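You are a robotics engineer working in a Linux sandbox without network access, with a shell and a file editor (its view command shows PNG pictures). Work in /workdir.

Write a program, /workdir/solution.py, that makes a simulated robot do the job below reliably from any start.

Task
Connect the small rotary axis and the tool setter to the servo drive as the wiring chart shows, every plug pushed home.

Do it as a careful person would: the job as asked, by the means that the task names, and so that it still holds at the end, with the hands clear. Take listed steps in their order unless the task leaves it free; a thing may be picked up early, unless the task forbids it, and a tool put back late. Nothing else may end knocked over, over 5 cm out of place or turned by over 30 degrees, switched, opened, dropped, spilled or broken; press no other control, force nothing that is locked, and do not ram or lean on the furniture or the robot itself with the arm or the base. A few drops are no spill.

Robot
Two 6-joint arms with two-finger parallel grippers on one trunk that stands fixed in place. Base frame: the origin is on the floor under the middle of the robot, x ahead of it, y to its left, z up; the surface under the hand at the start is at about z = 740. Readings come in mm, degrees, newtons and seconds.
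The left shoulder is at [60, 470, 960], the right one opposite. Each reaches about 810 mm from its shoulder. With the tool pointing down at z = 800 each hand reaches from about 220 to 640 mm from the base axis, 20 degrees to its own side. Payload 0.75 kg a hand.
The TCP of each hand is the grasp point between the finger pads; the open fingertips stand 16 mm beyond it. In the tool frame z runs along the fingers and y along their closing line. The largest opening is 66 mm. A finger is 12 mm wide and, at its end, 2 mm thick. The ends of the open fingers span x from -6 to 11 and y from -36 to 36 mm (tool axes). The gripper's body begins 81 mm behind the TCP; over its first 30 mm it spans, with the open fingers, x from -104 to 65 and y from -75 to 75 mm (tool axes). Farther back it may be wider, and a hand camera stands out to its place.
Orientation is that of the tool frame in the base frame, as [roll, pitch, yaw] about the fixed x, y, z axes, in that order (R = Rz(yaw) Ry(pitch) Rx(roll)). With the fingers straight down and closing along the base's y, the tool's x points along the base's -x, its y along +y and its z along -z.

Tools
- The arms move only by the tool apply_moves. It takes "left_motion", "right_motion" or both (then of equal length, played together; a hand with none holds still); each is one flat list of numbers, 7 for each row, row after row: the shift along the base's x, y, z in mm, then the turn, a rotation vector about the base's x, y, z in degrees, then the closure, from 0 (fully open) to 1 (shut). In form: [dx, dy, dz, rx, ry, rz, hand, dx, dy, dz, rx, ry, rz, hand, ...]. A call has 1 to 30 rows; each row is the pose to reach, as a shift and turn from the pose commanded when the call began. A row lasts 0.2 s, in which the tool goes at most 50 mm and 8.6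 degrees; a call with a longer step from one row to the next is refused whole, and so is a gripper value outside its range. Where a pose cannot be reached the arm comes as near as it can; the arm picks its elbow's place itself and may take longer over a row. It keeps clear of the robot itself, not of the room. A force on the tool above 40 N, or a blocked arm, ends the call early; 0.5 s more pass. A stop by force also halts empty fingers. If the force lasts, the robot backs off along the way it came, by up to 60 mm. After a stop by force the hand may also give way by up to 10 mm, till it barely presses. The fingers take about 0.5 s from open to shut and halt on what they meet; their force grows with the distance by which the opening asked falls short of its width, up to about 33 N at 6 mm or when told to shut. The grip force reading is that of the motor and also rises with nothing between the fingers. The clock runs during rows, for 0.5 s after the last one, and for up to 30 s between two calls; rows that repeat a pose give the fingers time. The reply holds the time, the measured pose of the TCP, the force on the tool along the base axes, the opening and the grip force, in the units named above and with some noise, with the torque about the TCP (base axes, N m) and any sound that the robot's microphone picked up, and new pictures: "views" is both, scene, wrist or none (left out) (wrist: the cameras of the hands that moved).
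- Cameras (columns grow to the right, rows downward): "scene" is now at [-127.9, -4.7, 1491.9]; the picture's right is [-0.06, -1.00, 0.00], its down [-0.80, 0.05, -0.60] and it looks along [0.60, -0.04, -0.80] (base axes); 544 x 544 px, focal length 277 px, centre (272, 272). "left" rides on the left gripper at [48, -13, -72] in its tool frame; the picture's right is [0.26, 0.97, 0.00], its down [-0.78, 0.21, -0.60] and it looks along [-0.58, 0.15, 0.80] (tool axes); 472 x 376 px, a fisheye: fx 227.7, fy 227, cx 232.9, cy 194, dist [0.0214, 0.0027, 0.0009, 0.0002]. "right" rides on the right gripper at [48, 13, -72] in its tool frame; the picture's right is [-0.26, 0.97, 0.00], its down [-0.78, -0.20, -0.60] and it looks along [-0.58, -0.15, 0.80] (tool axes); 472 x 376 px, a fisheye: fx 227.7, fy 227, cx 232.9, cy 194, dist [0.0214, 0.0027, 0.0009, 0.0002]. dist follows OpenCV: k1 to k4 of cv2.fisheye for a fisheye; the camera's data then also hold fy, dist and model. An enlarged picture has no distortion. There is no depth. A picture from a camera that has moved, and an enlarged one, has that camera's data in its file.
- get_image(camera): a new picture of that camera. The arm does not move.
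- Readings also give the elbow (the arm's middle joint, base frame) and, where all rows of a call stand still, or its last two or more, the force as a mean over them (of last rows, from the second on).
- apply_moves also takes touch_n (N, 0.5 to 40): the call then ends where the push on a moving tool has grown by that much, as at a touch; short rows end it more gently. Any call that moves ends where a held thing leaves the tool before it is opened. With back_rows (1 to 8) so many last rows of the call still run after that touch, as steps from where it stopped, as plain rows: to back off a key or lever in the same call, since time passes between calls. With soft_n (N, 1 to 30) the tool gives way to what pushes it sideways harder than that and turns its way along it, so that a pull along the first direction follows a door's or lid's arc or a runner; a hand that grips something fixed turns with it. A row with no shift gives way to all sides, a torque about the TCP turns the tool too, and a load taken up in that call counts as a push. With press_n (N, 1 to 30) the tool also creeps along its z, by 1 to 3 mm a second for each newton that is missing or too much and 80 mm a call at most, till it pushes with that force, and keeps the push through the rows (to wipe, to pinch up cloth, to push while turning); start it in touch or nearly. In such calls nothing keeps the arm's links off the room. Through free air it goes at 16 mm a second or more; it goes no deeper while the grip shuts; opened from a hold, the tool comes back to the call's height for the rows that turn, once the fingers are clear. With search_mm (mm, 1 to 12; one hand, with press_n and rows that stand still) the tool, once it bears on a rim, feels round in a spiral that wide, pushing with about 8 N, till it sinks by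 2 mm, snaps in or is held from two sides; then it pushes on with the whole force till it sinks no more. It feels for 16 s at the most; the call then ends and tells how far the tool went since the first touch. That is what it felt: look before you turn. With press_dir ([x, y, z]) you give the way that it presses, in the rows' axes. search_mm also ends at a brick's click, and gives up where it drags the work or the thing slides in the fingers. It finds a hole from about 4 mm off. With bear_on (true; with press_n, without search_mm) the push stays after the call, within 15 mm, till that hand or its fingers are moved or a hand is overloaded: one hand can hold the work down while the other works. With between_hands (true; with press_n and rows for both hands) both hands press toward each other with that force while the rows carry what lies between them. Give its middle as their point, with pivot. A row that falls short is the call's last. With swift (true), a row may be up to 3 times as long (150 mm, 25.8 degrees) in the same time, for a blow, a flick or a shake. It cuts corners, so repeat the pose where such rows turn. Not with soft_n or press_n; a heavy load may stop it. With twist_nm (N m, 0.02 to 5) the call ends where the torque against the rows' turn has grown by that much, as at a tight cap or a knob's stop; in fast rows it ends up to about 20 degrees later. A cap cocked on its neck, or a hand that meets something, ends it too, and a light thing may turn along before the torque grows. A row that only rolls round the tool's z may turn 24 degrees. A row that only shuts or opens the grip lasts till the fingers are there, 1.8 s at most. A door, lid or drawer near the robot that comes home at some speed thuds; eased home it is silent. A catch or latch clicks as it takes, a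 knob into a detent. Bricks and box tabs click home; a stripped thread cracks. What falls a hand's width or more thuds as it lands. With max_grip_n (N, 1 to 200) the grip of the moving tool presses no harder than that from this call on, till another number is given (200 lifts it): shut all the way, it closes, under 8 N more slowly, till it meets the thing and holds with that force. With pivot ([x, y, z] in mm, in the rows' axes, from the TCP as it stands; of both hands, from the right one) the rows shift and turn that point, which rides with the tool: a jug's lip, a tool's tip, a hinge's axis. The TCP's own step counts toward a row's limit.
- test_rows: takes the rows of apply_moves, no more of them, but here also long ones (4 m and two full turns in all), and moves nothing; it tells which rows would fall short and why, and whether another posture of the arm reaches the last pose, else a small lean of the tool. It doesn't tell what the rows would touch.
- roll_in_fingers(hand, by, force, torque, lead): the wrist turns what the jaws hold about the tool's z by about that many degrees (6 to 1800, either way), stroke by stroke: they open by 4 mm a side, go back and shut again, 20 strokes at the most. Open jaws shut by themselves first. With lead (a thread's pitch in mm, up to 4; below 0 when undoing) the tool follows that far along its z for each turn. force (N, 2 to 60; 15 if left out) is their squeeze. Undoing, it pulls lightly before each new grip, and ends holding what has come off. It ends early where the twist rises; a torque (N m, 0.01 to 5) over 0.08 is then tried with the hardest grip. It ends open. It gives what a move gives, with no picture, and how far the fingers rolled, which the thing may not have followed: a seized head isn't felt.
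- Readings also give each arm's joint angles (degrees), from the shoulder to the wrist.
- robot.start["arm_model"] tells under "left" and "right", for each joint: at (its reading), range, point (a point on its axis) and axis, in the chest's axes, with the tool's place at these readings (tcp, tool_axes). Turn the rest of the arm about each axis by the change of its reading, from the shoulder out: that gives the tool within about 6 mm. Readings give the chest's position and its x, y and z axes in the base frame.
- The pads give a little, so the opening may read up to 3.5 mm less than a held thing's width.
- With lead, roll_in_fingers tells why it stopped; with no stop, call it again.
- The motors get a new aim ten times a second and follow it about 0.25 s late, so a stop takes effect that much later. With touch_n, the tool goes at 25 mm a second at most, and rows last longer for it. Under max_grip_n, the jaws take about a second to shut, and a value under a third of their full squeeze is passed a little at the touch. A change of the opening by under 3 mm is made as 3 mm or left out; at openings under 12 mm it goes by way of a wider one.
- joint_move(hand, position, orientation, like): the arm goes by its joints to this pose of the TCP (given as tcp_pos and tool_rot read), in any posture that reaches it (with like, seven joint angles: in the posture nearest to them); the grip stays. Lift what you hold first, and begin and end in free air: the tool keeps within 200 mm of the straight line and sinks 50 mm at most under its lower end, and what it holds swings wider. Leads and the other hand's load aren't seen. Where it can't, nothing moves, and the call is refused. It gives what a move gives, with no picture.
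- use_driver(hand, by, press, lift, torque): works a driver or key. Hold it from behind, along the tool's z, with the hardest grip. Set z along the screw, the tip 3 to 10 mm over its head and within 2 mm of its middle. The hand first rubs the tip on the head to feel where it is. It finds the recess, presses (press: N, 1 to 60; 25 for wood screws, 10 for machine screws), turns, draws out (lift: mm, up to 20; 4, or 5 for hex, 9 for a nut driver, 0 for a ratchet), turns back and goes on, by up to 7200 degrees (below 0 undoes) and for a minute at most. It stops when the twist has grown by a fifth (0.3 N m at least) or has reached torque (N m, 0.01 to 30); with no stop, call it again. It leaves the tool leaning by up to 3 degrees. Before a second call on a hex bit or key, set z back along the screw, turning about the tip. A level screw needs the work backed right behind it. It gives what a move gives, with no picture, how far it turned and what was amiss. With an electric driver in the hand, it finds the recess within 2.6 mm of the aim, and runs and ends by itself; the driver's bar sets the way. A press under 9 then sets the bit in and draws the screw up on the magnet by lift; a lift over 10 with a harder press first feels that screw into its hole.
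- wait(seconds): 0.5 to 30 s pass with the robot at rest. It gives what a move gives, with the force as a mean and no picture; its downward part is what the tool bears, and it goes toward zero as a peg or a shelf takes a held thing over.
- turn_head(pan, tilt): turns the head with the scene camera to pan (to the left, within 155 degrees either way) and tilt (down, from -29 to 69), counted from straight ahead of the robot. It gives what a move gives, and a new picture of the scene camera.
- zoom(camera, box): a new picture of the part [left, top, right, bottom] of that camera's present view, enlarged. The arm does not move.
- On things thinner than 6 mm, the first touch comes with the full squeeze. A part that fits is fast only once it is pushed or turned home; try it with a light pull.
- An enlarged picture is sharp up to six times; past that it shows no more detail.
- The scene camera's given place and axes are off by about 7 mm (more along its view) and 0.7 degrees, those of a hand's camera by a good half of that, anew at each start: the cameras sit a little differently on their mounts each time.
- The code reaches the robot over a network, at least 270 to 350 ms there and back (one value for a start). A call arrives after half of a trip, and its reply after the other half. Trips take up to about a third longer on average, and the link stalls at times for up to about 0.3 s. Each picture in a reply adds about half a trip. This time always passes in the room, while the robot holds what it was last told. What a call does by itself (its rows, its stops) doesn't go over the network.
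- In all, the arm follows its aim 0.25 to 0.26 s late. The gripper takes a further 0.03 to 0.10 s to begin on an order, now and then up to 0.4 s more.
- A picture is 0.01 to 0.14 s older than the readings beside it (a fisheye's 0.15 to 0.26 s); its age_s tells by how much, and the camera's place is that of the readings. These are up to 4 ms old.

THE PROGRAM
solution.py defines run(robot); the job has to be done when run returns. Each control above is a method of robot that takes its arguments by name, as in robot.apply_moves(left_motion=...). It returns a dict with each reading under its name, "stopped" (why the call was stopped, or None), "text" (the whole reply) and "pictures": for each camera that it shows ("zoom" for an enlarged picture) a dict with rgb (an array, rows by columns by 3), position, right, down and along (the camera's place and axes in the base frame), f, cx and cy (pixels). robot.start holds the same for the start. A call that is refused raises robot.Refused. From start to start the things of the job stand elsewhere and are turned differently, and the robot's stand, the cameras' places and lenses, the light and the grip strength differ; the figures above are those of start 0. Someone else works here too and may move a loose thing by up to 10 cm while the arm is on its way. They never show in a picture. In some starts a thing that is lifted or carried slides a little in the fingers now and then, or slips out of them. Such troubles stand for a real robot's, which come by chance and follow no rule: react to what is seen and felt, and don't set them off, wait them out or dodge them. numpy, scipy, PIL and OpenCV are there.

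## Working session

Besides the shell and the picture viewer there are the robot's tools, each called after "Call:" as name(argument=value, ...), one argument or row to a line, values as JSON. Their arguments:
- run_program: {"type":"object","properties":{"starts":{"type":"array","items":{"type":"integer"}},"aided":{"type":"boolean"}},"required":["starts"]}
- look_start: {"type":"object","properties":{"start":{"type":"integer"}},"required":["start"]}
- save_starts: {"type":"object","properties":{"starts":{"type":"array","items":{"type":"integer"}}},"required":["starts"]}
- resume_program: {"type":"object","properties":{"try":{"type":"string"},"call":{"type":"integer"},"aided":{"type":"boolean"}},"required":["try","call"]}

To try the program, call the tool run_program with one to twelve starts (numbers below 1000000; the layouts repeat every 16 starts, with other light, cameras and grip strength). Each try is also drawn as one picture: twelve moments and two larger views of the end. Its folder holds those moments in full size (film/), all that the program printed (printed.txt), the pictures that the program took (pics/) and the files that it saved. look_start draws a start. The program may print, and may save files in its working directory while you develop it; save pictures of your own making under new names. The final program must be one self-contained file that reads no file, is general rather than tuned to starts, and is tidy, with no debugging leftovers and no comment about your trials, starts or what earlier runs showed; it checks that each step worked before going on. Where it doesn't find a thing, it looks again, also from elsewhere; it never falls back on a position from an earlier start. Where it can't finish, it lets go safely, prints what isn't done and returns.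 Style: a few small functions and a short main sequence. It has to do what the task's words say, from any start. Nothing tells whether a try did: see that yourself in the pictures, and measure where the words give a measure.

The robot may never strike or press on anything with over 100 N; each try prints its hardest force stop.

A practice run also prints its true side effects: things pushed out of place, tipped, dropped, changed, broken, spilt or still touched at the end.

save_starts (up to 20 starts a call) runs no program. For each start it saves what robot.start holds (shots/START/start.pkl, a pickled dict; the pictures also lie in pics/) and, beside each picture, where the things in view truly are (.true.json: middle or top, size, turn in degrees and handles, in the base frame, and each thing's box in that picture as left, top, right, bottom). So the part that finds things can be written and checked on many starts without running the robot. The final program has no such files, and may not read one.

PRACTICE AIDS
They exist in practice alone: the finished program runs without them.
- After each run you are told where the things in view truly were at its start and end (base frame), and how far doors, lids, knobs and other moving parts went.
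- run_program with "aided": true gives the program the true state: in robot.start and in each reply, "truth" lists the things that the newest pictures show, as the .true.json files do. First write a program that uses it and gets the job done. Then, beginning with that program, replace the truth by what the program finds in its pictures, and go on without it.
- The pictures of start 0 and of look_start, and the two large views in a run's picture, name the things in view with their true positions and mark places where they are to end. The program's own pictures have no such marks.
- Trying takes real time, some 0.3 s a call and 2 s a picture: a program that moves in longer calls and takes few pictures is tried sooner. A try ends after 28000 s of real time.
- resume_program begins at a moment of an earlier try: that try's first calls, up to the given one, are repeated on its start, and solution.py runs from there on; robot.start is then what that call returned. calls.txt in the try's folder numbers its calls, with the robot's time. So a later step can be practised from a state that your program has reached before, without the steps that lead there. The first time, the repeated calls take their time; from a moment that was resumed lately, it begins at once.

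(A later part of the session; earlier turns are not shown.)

```bash
cd /workdir; wc -l src/*.py; cat src/p1_base.py src/p2_fit.py
```

```text
  216 src/p1_base.py
  203 src/p2_fit.py
  181 src/p3_survey.py
  112 src/p4_plan.py
  342 src/p5_act.py
 1054 total
"""Wires the rotary axis and the tool setter to the servo drive as the wiring chart shows.

Lengths are in mm, angles in degrees and forces in N.
"""
from collections import namedtuple
from dataclasses import dataclass, replace
from itertools import product

import cv2
import numpy as np
from scipy.optimize import least_squares, linear_sum_assignment
from scipy.spatial.transform import Rotation
import pickle, traceback  #DBG
np.set_printoptions(precision=1, suppress=True, linewidth=200)  #DBG
LOG, KEPT, ZOOMS = [], [], [0]  #DBG
def log(*a): LOG.append(' '.join(f'{x:.2f}' if isinstance(x, (float, np.floating)) else str(x) for x in a))  #DBG
def keep(name, view, *a): KEPT.append((name, view.number, view.position, *[tuple(x) if isinstance(x, tuple) else x for x in a]))  #DBG

TABLE_Z = 740
# A plug is measured along its axis from where the coloured body meets the metal collar.
BODY_RADIUS, BODY_END, BOOT_START, BOOT_END, COLLAR_END, PIN_END = 8.3, -23.2, -25.1, -36.8, 10.7, 22
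SEATED = 11.7   # from the body of a plug that is home to the ring of its socket
RING_RADIUS, HOLE_RADIUS, SOCKET_PITCH, SOCKET_Z, BOX_TOP = 11.1, 4.8, 54, TABLE_Z + 46, TABLE_Z + 92
HUES = {'yellow': (38, 75, 0.44), 'green': (95, 150, 0.36), 'blue': (203, 245, 0.33), 'orange': (5, 38, 0.55)}   # from, to, least saturation
TINTS = {'yellow': (.5, .5, -1), 'green': (-.3, 1, -.7), 'blue': (0, -1, 1), 'orange': (1, -.6, -.4)}
AHEAD, LEFT, UP = np.eye(3)
FULL_OPENING, WRIST_TO_TCP, ARM_LINK = 66, 200, 303
BEAM_FRONT, BEAM_TOP = 183, 842   # the robot's own beam, with the room that the arms leave round it
MOST_TRIES = 9
PAD = np.array([3.3, 0, 8.5])   # where the fingers hold a plug, in tool axes
CLOSE_UP, WIDE = [133, 65, 333, 265], [103, 0, 363, 260]   # parts of a hand camera's picture

Part = namedtuple('Part', 'point axis')   # a plug or a socket; the axis points the way a plug goes in
Loose = namedtuple('Loose', 'colour plug score other_leads')


class Setback(Exception):
    """A step did not work."""


# ---------------------------------------------------------------- geometry

def unit(v):
    return v / np.linalg.norm(v, axis=-1, keepdims=True)


def length(v):
    return np.linalg.norm(v, axis=-1)


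def across(v, axis):
    return v - np.multiply.outer(v @ axis, axis)


def level_axis(yaw):
    return np.array([np.cos(np.radians(yaw)), np.sin(np.radians(yaw)), 0])


def yaw_of(axis):
    return np.degrees(np.arctan2(axis[1], axis[0]))


def turn_between(a, b):
    """The smallest rotation that takes direction a to direction b."""
    normal = np.cross(a, b)
    return Rotation.from_rotvec(unit(normal + 1e-12) * np.arctan2(length(normal), a @ b)).as_matrix()


def turn_vector(matrix):
    return Rotation.from_matrix(matrix).as_rotvec(degrees=True)


def attitude(axis, tilt, roll=0):
    """Tool axes for fingers that point down, close across the axis, lean along it by tilt and round it by roll."""
    side = unit(np.cross(UP, axis))
    lean = Rotation.from_euler('XY', [roll, 180 - tilt], degrees=True).as_matrix()
    return np.column_stack([axis, side, np.cross(axis, side)]) @ lean


# ---------------------------------------------------------------- cameras and hands

class View:
    """A picture with its camera, whose given place is corrected by a shift."""

    def __init__(self, picture, shift=0):
        self.rgb, self.focal = picture['rgb'], picture['f']
        self.position = np.array(picture['position']) + shift
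        self.centre = np.array([picture['cx'], picture['cy']])
        self.axes = Rotation.from_matrix([picture['right'], picture['down'], picture['along']]).as_matrix()
        self.number = ZOOMS[0]  #DBG

    def project(self, points):
        local = (points - self.position) @ self.axes.T
        return self.centre + self.focal * local[..., :2] / local[..., 2:]

    def scale(self, point):
        """Pixels to the mm at this point."""
        return self.focal / ((point - self.position) @ self.axes[2])

    def at_scale(self, pixel, scale):
        return self.position + np.append(pixel - self.centre, self.focal) @ self.axes / scale

    def at_height(self, pixel, z):
        ray = self.at_scale(pixel, 1) - self.position
        return self.position + ray * (z - self.position[2]) / ray[2]


class Link:
    """Talks to the robot and keeps its newest readings."""

    def __init__(self, robot):
        self.robot, self.reading, self.clicked = robot, robot.start, False

    def listen(self, reply):
        self.clicked |= any(sound in reply['text'] for sound in ('snap', 'click'))
        return reply

    def zoom(self, camera, box, shift=0):
        ZOOMS[0] += 1  #DBG
        return View(self.listen(self.robot.zoom(camera=camera, box=box))['pictures']['zoom'], shift)

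    def move(self, moves, step=30, **options):
        """Shifts the commanded pose of each hand along a line and turns it by a rotation vector."""
        count = max(max(length(shift) / step, length(turn) / 7) for shift, turn in moves.values())
        for hand, (shift, turn) in moves.items():
            rows = np.linspace(0, [*shift, *turn, 0], int(min(count, 29)) + 2)[1:]
            rows[:, 6] = 1 - hand.opening / FULL_OPENING
            options[hand.name + '_motion'] = rows.ravel().tolist()
        self.reading = self.listen(self.robot.apply_moves(**options))
        text = self.reading['text'].split('\n')  #DBG
        for hand, (shift, turn) in moves.items(): log('   ', hand.name[0], text[0], 'by', np.array(shift, float), np.array(turn, float), 'p', hand.position, 'F', hand.force, 'gap', hand.gap, hand.read('gripper_force'), *[l[:90] for l in text if not l.startswith(('t:', 'left', 'right', 'chest', 'head', 'stops so'))])  #DBG


class Head:
    def __init__(self, link):
        self.link, self.whole = link, None

    def turn(self, pan):
        self.whole = View(self.link.robot.turn_head(pan=pan, tilt=50)['pictures']['scene'])

    def look(self, point, radius):
        """An enlarged picture of what lies round this point."""
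        half = radius * self.whole.scale(point)
        middle = np.clip(self.whole.project(point), half, len(self.whole.rgb) - half)
        return self.link.zoom('scene', [round(v) for v in (*middle - half, *middle + half)])


class Hand:
    """An arm with its gripper and camera. Its offset brings its readings into line with the scene camera."""

    def __init__(self, link, name):
        self.link, self.name, self.side = link, name, 1 if name == 'left' else -1
        self.shoulder = np.add(link.robot.start['chest position'], link.robot.start['arm_model'][name]['point'][1])
        self.opening, self.offset, self.camera_shift = FULL_OPENING, np.zeros(3), np.zeros(3)
        self.held = None   # the plug between the fingers, in tool axes
        self.failed = []   # the poses of grasps that did not work

    position = property(lambda self: self.read('tcp_pos') + self.offset)
    axes = property(lambda self: Rotation.from_euler('xyz', self.read('tool_rot'), degrees=True).as_matrix())
    force = property(lambda self: np.array(self.read('ft_force')))
    gap = property(lambda self: self.read('finger_gap'))

    def read(self, name):
        return self.link.reading[f'{self.name}_{name}']

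    def move(self, shift, turn=(0, 0, 0), **options):
        self.link.move({self: (shift, turn)}, **options)

    def way_to(self, position, axes):
        return position - self.position, turn_vector(axes @ self.axes.T)

    def go(self, position, axes, **options):
        """Moves by as much as the measured pose is off this one."""
        self.move(*self.way_to(position, axes), **options)

    def open_to(self, opening):
        self.opening = opening
        self.move((0, 0, 0))

    def lead_for(self, force):
        """How far the command must lie beyond a level push: the arm gives far more round its first joint than along itself."""
        arm = across(self.position - self.shoulder, UP)
        outward = force @ unit(arm)
        return outward * (0.4 * unit(arm) + 0.3 * UP) + 2 * (length(arm) / 650) ** 2 * (force - outward * unit(arm))

    def park(self):
        """Goes up and aside, out of the scene camera's way."""
        place = self.shoulder + [220, 0, 100]
        if length(place - self.position) > 60:
            self.go(place, attitude(AHEAD, 0), step=40)

    def look(self, box):
        return self.link.zoom(self.name, box, self.offset + self.axes @ self.camera_shift)

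    def relative(self, part):
        return Part((part.point - self.position) @ self.axes, part.axis @ self.axes)

    def absolute(self, part):
        return Part(self.position + self.axes @ part.point, self.axes @ part.axis)


@dataclass(eq=False)
class Socket:
    point: np.ndarray
    axis: np.ndarray
    hand: Hand
    colour: str
    filled: bool = False   # a plug may stand in it
    home: bool = False
    tries: int = 0

    @property
    def seat(self):
        return Part(self.point - SEATED * self.axis, self.axis)


# ---------------------------------------------------------------- fitting plugs and socket rings to a picture

def sample(image, pixels):
    pixels = pixels.astype('f4')
    return cv2.remap(image, pixels[..., 0], pixels[..., 1], cv2.INTER_LINEAR, borderMode=cv2.BORDER_REPLICATE)


def smooth(view):
    return cv2.GaussianBlur(view.rgb.astype('f4'), (0, 0), 0.8)


def colour_mask(view, colour):
    hue, saturation, value = cv2.split(cv2.cvtColor(smooth(view), cv2.COLOR_RGB2HSV))
    low, high, least = HUES[colour]
    glare = np.interp(value, (225, 252), (0, 1))   # bleaches all colours and turns orange toward yellow
    return ((hue > low) & (hue < high + 12 * glare) & (saturation > least * (1 - glare / 2)) & (saturation * value > 14)).astype('u1')


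def paint(image, pixels, value):
    cv2.fillConvexPoly(image, cv2.convexHull(np.round(pixels).astype('i4')), value)


def arc(view, part, along, radius, start=0, end=350, count=36):
    """Points round the part's axis; the angle counts from the side that faces the camera."""
    facing = unit(across(view.position - part.point, part.axis))
    angles = np.radians(np.linspace(start, end, count))[:, None]
    return part.point + along * part.axis + radius * (np.cos(angles) * facing + np.sin(angles) * np.cross(part.axis, facing))


def tube(view, part, *ends):
    return np.vstack([arc(view, part, along, radius) for along, radius in ends])


def flank(view, part, rear, front, side, count):
    """One edge of the silhouette of a cone, whose ends are given as (along, radius)."""
    eye = view.position - part.point
    radius_at_eye = rear[1] + (front[1] - rear[1]) * (eye @ part.axis - rear[0]) / (front[0] - rear[0])
    angle = side * np.degrees(np.arccos(np.clip(radius_at_eye / length(across(eye, part.axis)), -1, 1)))
    return np.linspace(*(arc(view, part, *end, angle, angle, 1)[0] for end in (rear, front)), count)


def plug_outline(view, plug):
    curves = [arc(view, plug, 0, BODY_RADIUS, -65, 65, 30)]
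    for side in (1, -1):
        curves += [curve[::-side] for curve in (
            flank(view, plug, (BODY_END + 1, BODY_RADIUS), (-1, BODY_RADIUS), side, 24),
            flank(view, plug, (BOOT_END + 0.5, 3.4), (BOOT_END + 6, 4.1), side, 10),
            arc(view, plug, BODY_END, BODY_RADIUS, side * 115, side * 85, 10))]
    return curves


def plug_creases(view, plug):
    return [arc(view, plug, BODY_END, BODY_RADIUS, -60, 60, 24), arc(view, plug, BOOT_START, 6.35, -70, 70, 16),
            arc(view, plug, BOOT_END, 3.3, -80, 80, 12)]


def ring_outline(view, ring):
    return [arc(view, ring, 0, RING_RADIUS, 0, 355, 72), arc(view, ring, 0, HOLE_RADIUS, 350, 0)]


def plug_stencil(view, plug):
    """Where the lead's colour should (+) and should not (-) be, as convex patches painted in turn."""
    return [(tube(view, plug, (BOOT_END + 2, BODY_RADIUS + 3), (COLLAR_END, BODY_RADIUS + 3)), -0.8),
            (tube(view, plug, (BODY_END, BODY_RADIUS), (0, BODY_RADIUS)), 1),
            (tube(view, plug, (BOOT_START, 4.9), (BOOT_END, 3.3)), 2)]


def ring_stencil(view, ring):
    return [(arc(view, ring, 0, radius), value) for radius, value in ((RING_RADIUS + 3, -1), (RING_RADIUS, 1), (HOLE_RADIUS, -3))]


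def match(view, mask, stencil, part, within):
    """The best score (1 at most) of the stencil, slid across the line of sight, and the part there."""
    middle, scale = view.project(part.point), view.scale(part.point)
    half, reach = int(45 * 1.5), int(within * 1.5)
    template = np.zeros((2 * half + 1,) * 2, 'f4')
    for patch, value in stencil(view, part):
        paint(template, (view.project(patch) - middle) * 1.5 / scale + half, value)
    grid = np.mgrid[-half - reach:half + reach + 1, -half - reach:half + reach + 1].T * scale / 1.5 + middle
    scores = cv2.matchTemplate(sample(mask.astype('f4') * 2 - 1, grid), template, cv2.TM_CCORR) / abs(template).sum()
    _, score, _, (column, row) = cv2.minMaxLoc(scores)
    return score, Part(view.at_scale(grid[half + row, half + column], scale), part.axis)


def best_match(view, mask, stencil, parts, within):
    return max((match(view, mask, stencil, part, within) for part in parts), key=lambda found: found[0])


def nearer_and_farther(view, part, factors):
    return [Part(view.position + factor * (part.point - view.position), part.axis) for factor in factors]


def nudged(part, change):
    side = unit(np.cross(UP, part.axis))
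    return Part(part.point + change[:3], unit(part.axis + np.radians(change[3:]) @ [side, np.cross(part.axis, side)]))


def nearest_edges(image, curve, reach, signed):
    """For each pixel of a curve: the normal, the nearest strong edge along it, and that edge's weight."""
    tangents = unit(np.gradient(curve, axis=0))
    normals, steps = tangents[:, ::-1] * [1, -1], np.arange(-reach - 1, reach + 1.1, 0.5)
    lines = curve[:, None] + normals[:, None] * steps[:, None]
    profiles = np.mean([sample(image, lines + k * tangents[:, None]) for k in (-2, 0, 2)], axis=0)
    slopes, steps = profiles[:, :-2] - profiles[:, 2:], steps[1:-1]
    slopes = slopes if signed else abs(slopes)
    best = np.clip((slopes * np.exp(-0.5 * (steps / reach) ** 2)).argmax(1), 1, len(steps) - 2)
    before, peak, after = (slopes[np.arange(len(curve)), best + k] for k in (-1, 0, 1))
    offsets = steps[best] + 0.25 * np.clip((after - before) / np.maximum(2 * peak - before - after, 1e-6), -2, 2)
    inside = ((curve > 2) & (curve < len(image) - 3)).all(1)
    return normals, curve + normals * offsets[:, None], np.clip(peak / 3, 0, 1) * inside


def fit_edges(view, part, layers, reaches, hidden=None, prior=0.05):
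    """Moves the part till its curves lie on the picture's edges; also gives the share of them that then do."""
    def curves(change):
        return [(view.project(curve), image, signed) for model, image, signed in layers for curve in model(view, nudged(part, change))]

    def misses(change):
        return ((np.vstack([curve for curve, _, _ in curves(change)]) - edges) * normals).sum(1)

    change = np.zeros(5)
    for reach in reaches:
        found = [nearest_edges(image, curve, reach, signed) for curve, image, signed in curves(change)]
        normals, edges, weights = map(np.concatenate, zip(*found))
        if hidden is not None:
            weights = weights * (sample(hidden, edges[None])[0] == 0)
        change = least_squares(lambda c: np.append(weights * misses(c), prior * c), change, loss='cauchy', f_scale=reach / 4, max_nfev=8).x
    return nudged(part, change), np.mean((abs(misses(change)) < 0.7) & (weights > 0.5))


def fit_plug(view, colour, guess, within):
    """The plug in a close picture, or None."""
    mask, image = colour_mask(view, colour), smooth(view)
    score, plug = best_match(view, mask, plug_stencil, nearer_and_farther(view, guess, (0.87, 0.94, 1, 1.07, 1.15)), within)
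    outline = plug_outline, image @ np.array(TINTS[colour], 'f4'), True
    plug, _ = fit_edges(view, plug, [outline], (16, 10, 6, 4))
    plug, share = fit_edges(view, plug, [outline, (plug_creases, image.max(2), False)], (4, 2, 2))
    log('  fit_plug', f'#{view.number}', colour, plug.point, np.degrees(np.arctan2(plug.axis[1], plug.axis[0])), np.degrees(np.arcsin(plug.axis[2])), 'score', score, 'share', share); keep('plug', view, colour, guess, within, plug, share)  #DBG
    return plug if score > 0.3 and share > 0.42 else None


def plug_cover(view, plug):
    cover = np.zeros(view.rgb.shape[:2], 'u1')
    paint(cover, view.project(tube(view, plug, (BODY_END, BODY_RADIUS + 0.7), (COLLAR_END, BODY_RADIUS + 0.7))), 1)
    paint(cover, view.project(tube(view, plug, (0, 5.2), (PIN_END, 5.2))), 1)
    return cover


def fit_ring(view, guess, hidden, in_plane):
    """The ring of a socket in a close picture, or None. With in_plane it is sought only nearby, in the plane of the guess."""
    grey = smooth(view).min(2)
    guesses, within = ([guess], 5) if in_plane else (nearer_and_farther(view, guess, (0.85, 0.92, 1, 1.08, 1.17)), 22)
    score, ring = max((best_match(view, np.where(hidden, 0.5, grey > level), ring_stencil, guesses, within) for level in (45, 70, 105)),
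                      key=lambda found: found[0])
    if in_plane:
        ring, = nearer_and_farther(view, ring, [(guess.point - view.position) @ guess.axis / ((ring.point - view.position) @ guess.axis)])
    prior = np.array([10, 0.05, 0.05, 10, 10]) if in_plane else 0.05
    ring, share = fit_edges(view, ring, [(ring_outline, grey, True)], (6, 3, 2, 2), hidden, prior)
    log('  fit_ring', f'#{view.number}', ring.point, np.degrees(ring.axis[1:]), 'score', score, 'share', share); keep('ring', view, guess, within, ring, share)  #DBG
    return ring if share > (0.35 if in_plane else 0.55) and ring.axis @ guess.axis > np.cos(np.radians(10)) else None


def find_rings(view):
    """The middle (in pixels) and the scale of every bright ring that shows whole."""
    grey, rings = smooth(view).min(2), []
    for level in (50, 70, 100, 130):
        outlines, tree = cv2.findContours((grey > level).astype('u1'), cv2.RETR_CCOMP, cv2.CHAIN_APPROX_NONE)
        for hole, parent in zip(outlines, tree[0][:, 3] if outlines else []):
            if parent >= 0 and len(hole) > 11:
                middle, sizes, _ = cv2.fitEllipse(outlines[parent])
                area = np.pi / 4 * np.prod(sizes)
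                if abs(cv2.contourArea(outlines[parent]) / area - 1) < 0.04 and 0.12 < cv2.contourArea(hole) / area < 0.35 \
                        and all(length(middle - other) > 5 for other, _ in rings):
                    rings.append((np.array(middle), max(sizes) / (2 * RING_RADIUS)))
    return rings


def find_fingertips(view, hand):
    """How far the hand's camera truly is from its given place (tool axes), from the corners of the open fingers."""
    grey, pixels = smooth(view).max(2), np.indices(view.rgb.shape[:2]).T
    tips, corners = hand.position + [[8, side * hand.gap / 2, 16] for side in (-1, 1)] @ hand.axes.T, []
    for tip, side in zip(tips, (-1, 1)):
        near = length(pixels - view.project(tip)) < 18 * view.scale(tip)
        dark = near & (grey < np.percentile(grey[near], [3, 75]).mean())
        _, labels = cv2.connectedComponents(cv2.morphologyEx(dark.astype('u1'), cv2.MORPH_OPEN, np.ones((3, 3), 'u1')))
        finger = pixels[labels == np.bincount(labels[labels > 0], minlength=1).argmax()]
        outward = view.project(tip) - view.project(tip + hand.axes @ [-4, 2 * side, -3])
        corners.append(finger[(finger @ outward).argmax()])
    fit = least_squares(lambda shift: (view.project(tips - hand.axes @ shift) - corners).ravel(), np.zeros(3))
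    log('  fingertips', hand.name, fit.x, abs(fit.fun).max()); keep('cal', view, hand.position, hand.axes, hand.gap, corners)  #DBG
    return fit.x if abs(fit.fun).max() < 6 and length(fit.x) < 25 else None


def distance_to_ring(view, plug):
    """How far ahead of a plug's body the ring lies that it stands in."""
    grey, hidden = smooth(view).min(2), plug_cover(view, plug)

    def contrast(along):
        inner, outer = (view.project(arc(view, plug, along, RING_RADIUS + margin, count=72))[None] for margin in (-0.6, 0.6))
        return (np.clip(sample(grey, inner) - sample(grey, outer), -40, 40) * (sample(hidden, inner) == 0)).sum()
    return max(np.arange(8, PIN_END, 0.25), key=contrast)
```

```bash
cd /workdir; cat src/p3_survey.py src/p4_plan.py
```

```text
# ---------------------------------------------------------------- sockets, chart and loose plugs

def rows_of_sockets(points):
    """Sorts points into rows with the sockets' spacing, from left to right."""
    points = [p for p in sorted(points, key=lambda p: -p[1]) if any(abs(length(p - q) - SOCKET_PITCH) < 5 for q in points)]
    breaks = [k for k in range(1, len(points)) if length(points[k] - points[k - 1]) > SOCKET_PITCH + 5]
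    return np.split(np.array(points), breaks)


def find_panels(head):
    """The drive's four sockets and the axis's three, as the scene camera sees them."""
    points = []
    for y in (-300, -150, 0, 150, 300):
        view = head.look(np.array([510, y, SOCKET_Z]), 190)
        for pixel, scale in find_rings(view):
            point = view.at_height(pixel, SOCKET_Z)
            if abs(scale / view.scale(point) - 1) < 0.15 and all(length(point - other) > 10 for other in points):
                points.append(point)
    rows = rows_of_sockets(points)
    if sorted(map(len, rows)) != [3, 4]:
        raise Setback('the sockets were not all found')
    return rows


def face_on(view, image, middle, right, up, width, height, scale):
    """What a flat patch round this point looks like from straight ahead, with so many pixels to the mm."""
    downs, rights = np.mgrid[-height / 2:height / 2:1 / scale, -width / 2:width / 2:1 / scale]
    return sample(image, view.project(middle + rights[..., None] * right - downs[..., None] * up))


def word_shape(patch, last_of_two=False):
    """Light lettering on a dark patch, cropped and scaled so that the dot product of two of them tells their likeness."""
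    ink = patch > (np.percentile(patch, 20) + np.percentile(patch, 98)) / 2
    columns = np.flatnonzero(ink.any(0))
    if last_of_two:
        columns = columns[np.diff(columns).argmax() + 1:]
    patch, ink = (image[:, columns[0]:columns[-1] + 1] for image in (patch, ink))
    lines = np.flatnonzero(ink.mean(1) > 0.1)
    shape = cv2.resize(patch[lines[0]:lines[-1] + 1], (48, 12), interpolation=cv2.INTER_AREA).ravel()
    return unit(shape - shape.mean())


def read_panel(view, row):
    """The sockets of one row as a hand's camera sees them, and the word printed above each."""
    grey = smooth(view).min(2)
    rings = [fit_edges(view, Part(view.at_scale(*ring), AHEAD), [(ring_outline, grey, True)], (4, 2, 2)) for ring in find_rings(view)]
    for points in rows_of_sockets([ring.point for ring, share in rings if share > 0.5]):
        if len(points) == len(row) and length(points.mean(0) - row.mean(0)) < 70:
            right = unit(points[-1] - points[0])
            up = unit(np.cross(right, np.median([ring.axis for ring, share in rings if share > 0.5], axis=0)))
            patches = [face_on(view, grey, point + 25.5 * up, right, up, 53, 19, 4) for point in points]
            PATCHES.extend(patches)  #DBG
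            return points, [word_shape(patch) for patch in patches]
    raise Setback('a hand camera did not find its row of sockets')
PATCHES = []  #DBG


def read_chart(view, middle):
    """For each lead's colour, the last word of the label at either end of its line."""
    def flat(image):
        return face_on(view, image, middle, -LEFT, UP, 660, 300, 2)

    grey = flat(smooth(view).max(2))
    paper = cv2.morphologyEx(grey, cv2.MORPH_CLOSE, np.ones((101, 101), 'u1'))
    labels = []
    for outline in cv2.findContours((grey < 0.5 * paper).astype('u1'), cv2.RETR_EXTERNAL, cv2.CHAIN_APPROX_NONE)[0]:
        centre, (width, height), angle = cv2.minAreaRect(outline)
        width, height, angle = (height, width, angle - 90) if angle > 45 else (width, height, angle)
        if 170 < width < 380 and 40 < height < 90 and cv2.contourArea(outline) > 0.85 * width * height:
            level = cv2.warpAffine(grey, cv2.getRotationMatrix2D(centre, angle, 1), grey.shape[::-1])
            patch = cv2.getRectSubPix(level, (int(width) - 16, int(height) - 14), centre)
            PATCHES.append(patch)  #DBG
            labels.append((*np.round(centre).astype(int), word_shape(patch, last_of_two=True)))
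    labels.sort(key=lambda label: label[0])
    masks, chart = {colour: flat(colour_mask(view, colour)) for colour in TINTS}, {}
    columns = [sorted(column, key=lambda label: label[1]) for column in (labels[:4], labels[4:])]
    for (x0, y0, first), (x1, y1, second) in zip(*columns):
        line = np.s_[(y0 + y1) // 2 - 30:(y0 + y1) // 2 + 40, x0:x1]
        chart[max(TINTS, key=lambda colour: masks[colour][line].sum())] = first, second
    if len(labels) != 8 or len(chart) != 4:
        raise Setback('the chart could not be read')
    return chart


def lead_for_each_socket(chart, socket_words):
    colours, chart_words = zip(*((colour, word) for colour, words in chart.items() for word in words))
    likeness = np.array(socket_words) @ np.array(chart_words).T
    sockets, words = linear_sum_assignment(likeness, maximize=True)
    log('likeness', likeness[sockets, words] * 100, np.sort(likeness, 1)[:, -2] * 100)  #DBG
    if likeness[sockets, words].min() < 0.4:
        raise Setback('the labels of the sockets were not found on the chart')
    return [colours[k] for k in words]


def calibrate_camera(hand):
    for tilt in (70, 80, 60):
        hand.go(hand.shoulder + [340, -120 * hand.side, 90], attitude(AHEAD, tilt))
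        shift = find_fingertips(hand.look(WIDE), hand)
        if shift is not None:
            hand.camera_shift += shift
            return
    raise Setback(f'the {hand.name} camera did not find its fingertips')


def visit_panel(hand, row, aside):
    """Looks at a row of sockets from close by, sets the hand's offset by it and gives the sockets' words."""
    for height in (135, 90):
        hand.go(row.mean(0) + [-52, aside, height], attitude(AHEAD, 42))
    view = hand.look(WIDE)
    keep('panel', view, row)  #DBG
    hand.move(50 * UP)
    points, words = read_panel(view, row)
    hand.offset += row.mean(0) - points.mean(0)
    log('offset', hand.name, hand.offset, row)  #DBG
    return words


def survey(head, hands, aside):
    """The sockets from left to right, each with the hand that serves it and the colour that the chart gives it."""
    for hand in hands:
        hand.park()
    head.turn(aside / 4)
    rows = find_panels(head)
    chart_middle = np.vstack(rows).mean(0) + [200, 0, 130]
    chart, words = read_chart(head.look(chart_middle, 330), chart_middle), []
    for hand, row in zip(hands, rows):
        calibrate_camera(hand)
        words += visit_panel(hand, row, aside)
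        hand.park()
    colours = iter(lead_for_each_socket(chart, words))
    return [Socket(point, unit(np.cross(row[0] - row[-1], UP)), hand, next(colours)) for hand, row in zip(hands, rows) for point in row]


def find_plugs(view, colour):
    """What looks like a plug of this colour lying on the table, with its score."""
    mask, grey, found = colour_mask(view, colour), smooth(view).min(2), []
    thickness = cv2.distanceTransform(cv2.morphologyEx(mask, cv2.MORPH_CLOSE, np.ones((5, 5), 'u1')), cv2.DIST_L2, 5)
    for _ in range(30):
        _, radius, _, pixel = cv2.minMaxLoc(thickness)
        point = view.at_height(np.array(pixel), TABLE_Z + BODY_RADIUS)
        scale = abs(view.scale(point))
        cv2.circle(thickness, pixel, int(2 * radius + 8 * scale), 0, -1)
        if 4 < radius / scale < 13 and min(*pixel, len(mask) - max(pixel)) > 32 * scale:
            guesses = [Part(point - BODY_END / 2 * level_axis(yaw), level_axis(yaw)) for yaw in range(0, 360, 6)]
            score, plug = best_match(view, mask, plug_stencil, guesses, 8)
            collar = sample(grey, view.project(tube(view, plug, (4, 5), (8, 5)))[None])
            found.append((score - 0.25 * (np.percentile(collar, 80) < np.median(grey)), Part(view.at_height(view.project(plug.point), point[2]), plug.axis)))
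    return found


def loose_plugs(views, sockets):
    """The plugs on the table, the best seen first, each with the table points where other leads lie near it."""
    found = [(score, colour, plug, view) for view in views for colour in HUES for score, plug in find_plugs(view, colour)]
    plugs = []
    for score, colour, plug, view in sorted(found, key=lambda item: -item[0]):
        missing = sum(socket.colour == colour and not socket.filled for socket in sockets) - sum(other.colour == colour for other in plugs)
        if score > 0.55 and missing and clearance(plug.point, sockets) > 0 and plug.point[0] > BEAM_FRONT and abs(plug.point[1]) < 700 \
                and all(length(middle_of(plug) - middle_of(other.plug)) > (28 if other.colour == colour else 12) for other in plugs):
            grid = plug.point + np.pad(np.mgrid[-55:56:2, -55:56:2].T, ((0, 0), (0, 0), (0, 1)))
            others = sum(sample(colour_mask(view, other), view.project(grid)) for other in HUES if other != colour)
            plugs.append(Loose(colour, plug, score, grid[(others > 0) & (length(across(grid - plug.point, plug.axis)) > BODY_RADIUS + 1)]))
            log('  loose', colour, plug.point, round(np.degrees(np.arctan2(plug.axis[1], plug.axis[0]))), score)  #DBG
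    return plugs


def middle_of(plug):
    return plug.point + BODY_END / 2 * plug.axis


def look_over_sockets(views, sockets):
    """Notes which sockets have a plug of their colour standing in them."""
    for socket in sockets:
        view = min(views, key=lambda view: length(view.project(socket.point) - len(view.rgb) / 2))
        score, _ = match(view, colour_mask(view, socket.colour), plug_stencil, socket.seat, 7)
        socket.filled |= score > 0.6
        socket.home &= score > 0.6
        SCORES.append(score)  #DBG
    log('  sockets', np.array(SCORES[-7:]) * 100)  #DBG
SCORES = []  #DBG


# ---------------------------------------------------------------- choosing grasps

@dataclass
class Grasp:
    hand: Hand
    along: float
    tilt: float
    roll: float
    facing: int = 1   # -1: with the hand's camera on the side of the plug's pin

    @property
    def opening(self):
        return 29 if self.along > BODY_END else 21

    def pose(self, plug):
        """Where the open hand takes the plug; on the table the lower finger of a rolled hand stops it short."""
        axes = attitude(self.facing * plug.axis, self.tilt, self.roll)
        short = (self.opening / 2 + 2) * np.tan(np.radians(abs(self.roll))) * (plug.point[2] < TABLE_Z + 25)
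        return plug.point + self.along * plug.axis - axes @ (PAD + [0, 0, short]), axes


def gripper_points(opening):
    """Points on the outside of the fingers, their rail and the two camera housings, in tool axes."""
    points = [(x, side * (opening / 2 + np.interp(z, (-30, 16), (21, 2))), z) for z in np.linspace(-55, 16, 9)
              for x in np.linspace(np.interp(z, (-55, 16), (-28, -2)), np.interp(z, (-55, 16), (28, 8)), 3) for side in (-1, 1)]
    points += product((-35, -10, 15), np.linspace(-75, 75, 11), (-72, -95))
    points += product((35, 50, 65), (-33, 0, 33), (-60, -95))
    points += product((-108, -60), (-21, 21), (-100, -140))
    return np.array(points)


def clearance(points, sockets, own=None):
    """How far points are from the row of devices and from the plugs that stand in them, but for that of one socket."""
    last = sockets[-1]
    depth = (points - last.point) @ unit(np.cross(sockets[0].point - last.point, UP))
    distances = [-depth, points[..., 2] - BOX_TOP - np.clip(depth, 0, 30), last.point[1] - 45 - points[..., 1]]
    nearest = np.max(distances, axis=0)
    for socket in sockets:
        if socket.filled and socket is not own:
            along = np.clip((points - socket.point) @ socket.axis, -50, 0)
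            nearest = np.minimum(nearest, length(points - socket.point - np.multiply.outer(along, socket.axis)) - BODY_RADIUS)
    return nearest


def arm_strain(hand, position, axes):
    """How near a pose takes the arm to the end of its reach, or its last joint to the end of its range."""
    arm = position - hand.offset - WRIST_TO_TCP * axes[:, 2] - hand.shoulder
    forearm = arm / 2 - unit(across(UP, unit(arm))) * np.sqrt(max(ARM_LINK ** 2 - arm @ arm / 4, 0))
    bend = np.cross(forearm, axes[:, 2]) @ axes
    roughly = yaw_of(-axes[:, 0]) - yaw_of(arm)
    last_joint = roughly + (180 - np.degrees(np.arctan2(bend[0], bend[1])) - roughly) % 360 - 180
    return np.interp(length(arm), (500, 560, 580, 900), (0, 1, 5, 200)) + max(abs(last_joint) - 160, 0)


def strain(grasp, plug, sockets, own=None):
    """How awkward a grasp is: for the arm, by lack of room for the gripper, and by being like one that failed."""
    hand, (position, axes), outline = grasp.hand, grasp.pose(plug), gripper_points(grasp.opening)
    points = position + outline @ axes.T
    crowding = 1 + 0.08 * length(outline - PAD) - clearance(points, sockets, own)
    in_beam = ([BEAM_FRONT, BEAM_TOP] - (points - hand.offset)[:, ::2]).min(1)
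    failures = sum(length(position - there) < 20 and abs(axes - turned).max() < 0.15 for there, turned in hand.failed)
    return arm_strain(hand, position, axes) + max(crowding.max(), in_beam.max(), 0) + 3 * failures


def clutter(grasp, loose):
    """How much of other leads lies where the fingers come down and shut."""
    offsets = loose.other_leads - loose.plug.point - grasp.along * loose.plug.axis
    sideways = abs(offsets @ np.cross(UP, loose.plug.axis))
    caught = (abs(offsets @ loose.plug.axis) < 7) & (sideways > grasp.opening / 2 - 5) & (sideways < grasp.opening / 2 + 2)
    return min(0.5 * caught.sum(), 6)


def plan_insertion(socket, sockets, tilt):
    """The least strain, and the roll for it, of pushing a plug home that is held at this tilt."""
    return min((strain(Grasp(socket.hand, -9, tilt, roll), socket.seat, sockets, socket) + 0.03 * abs(roll), roll) for roll in range(-50, 51, 5))


def plan_grasp(loose, socket, sockets):
    """The cheapest grasp that serves both to pick the plug up and to push it home, and its cost."""
    options = []
    for tilt in (20, 13, 28):
        insertion, _ = plan_insertion(socket, sockets, tilt)
        for along, roll in product((-9, -13, -5), (0, -6, 6, -12, 12, -18, 18)):
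            grasp = Grasp(socket.hand, along, tilt, roll)
            cost = strain(grasp, loose.plug, sockets) + clutter(grasp, loose) + 0.08 * abs(roll) + 0.1 * abs(along + 9)
            options.append((cost + insertion / 2 + 0.04 * abs(tilt - 20), grasp))
    return min(options, key=lambda option: option[0])


def better_place(plug, hand, sockets, plugs):
    """A place close by where this hand can easily take the plug, clear of the sockets, the table's edge and other plugs."""
    options = []
    for ahead, left, turn in product(range(-100, 101, 25), range(-120, 121, 40), (0, -30, 30, -60, 60)):
        way = np.array([ahead, left, 0])
        place = Part(plug.point + way, level_axis(yaw_of(plug.axis) + turn))
        cost = abs(length(way) - 50) / 50 + abs(turn) / 40 + max(way @ plug.axis + 20, 0) / 40
        cost += np.interp(sockets[0].point[0] - place.point[0], (0, 110, 210, 310), (25, 0, 0, 10))
        cost += sum(max(55 - length(middle_of(place) - middle_of(other.plug)), 0) / 8 for other in plugs if other.plug is not plug)
        options.append((cost + strain(Grasp(hand, -9, 20, 0), place, sockets), place))
    return min(options, key=lambda option: option[0])[1]


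def plan_shift(loose, place, sockets, hands):
    """The cheapest grasp, by either hand and by the plug's body or its boot, to lay the plug at this place."""
    def cost(grasp):
        plainness = 0.1 * abs(grasp.roll) + 0.02 * abs(grasp.tilt - 5) + (grasp.along < BODY_END) + (grasp.facing < 0) / 2
        return strain(grasp, loose.plug, sockets) + strain(grasp, place, sockets) / 2 + clutter(grasp, loose) + plainness
    choices = product(hands, (-11, -33), (15, 0, 30, -15), (0, -12, 12, -18, 18, -24, 24, -30, 30), (1, -1))
    log('  shift cost', min(cost(Grasp(*c)) for c in product(hands, (-11, -33), (15, 0, 30, -15), (0, -12, 12, -18, 18, -24, 24, -30, 30), (1, -1))))  #DBG
    return min((Grasp(*choice) for choice in choices), key=cost)
```

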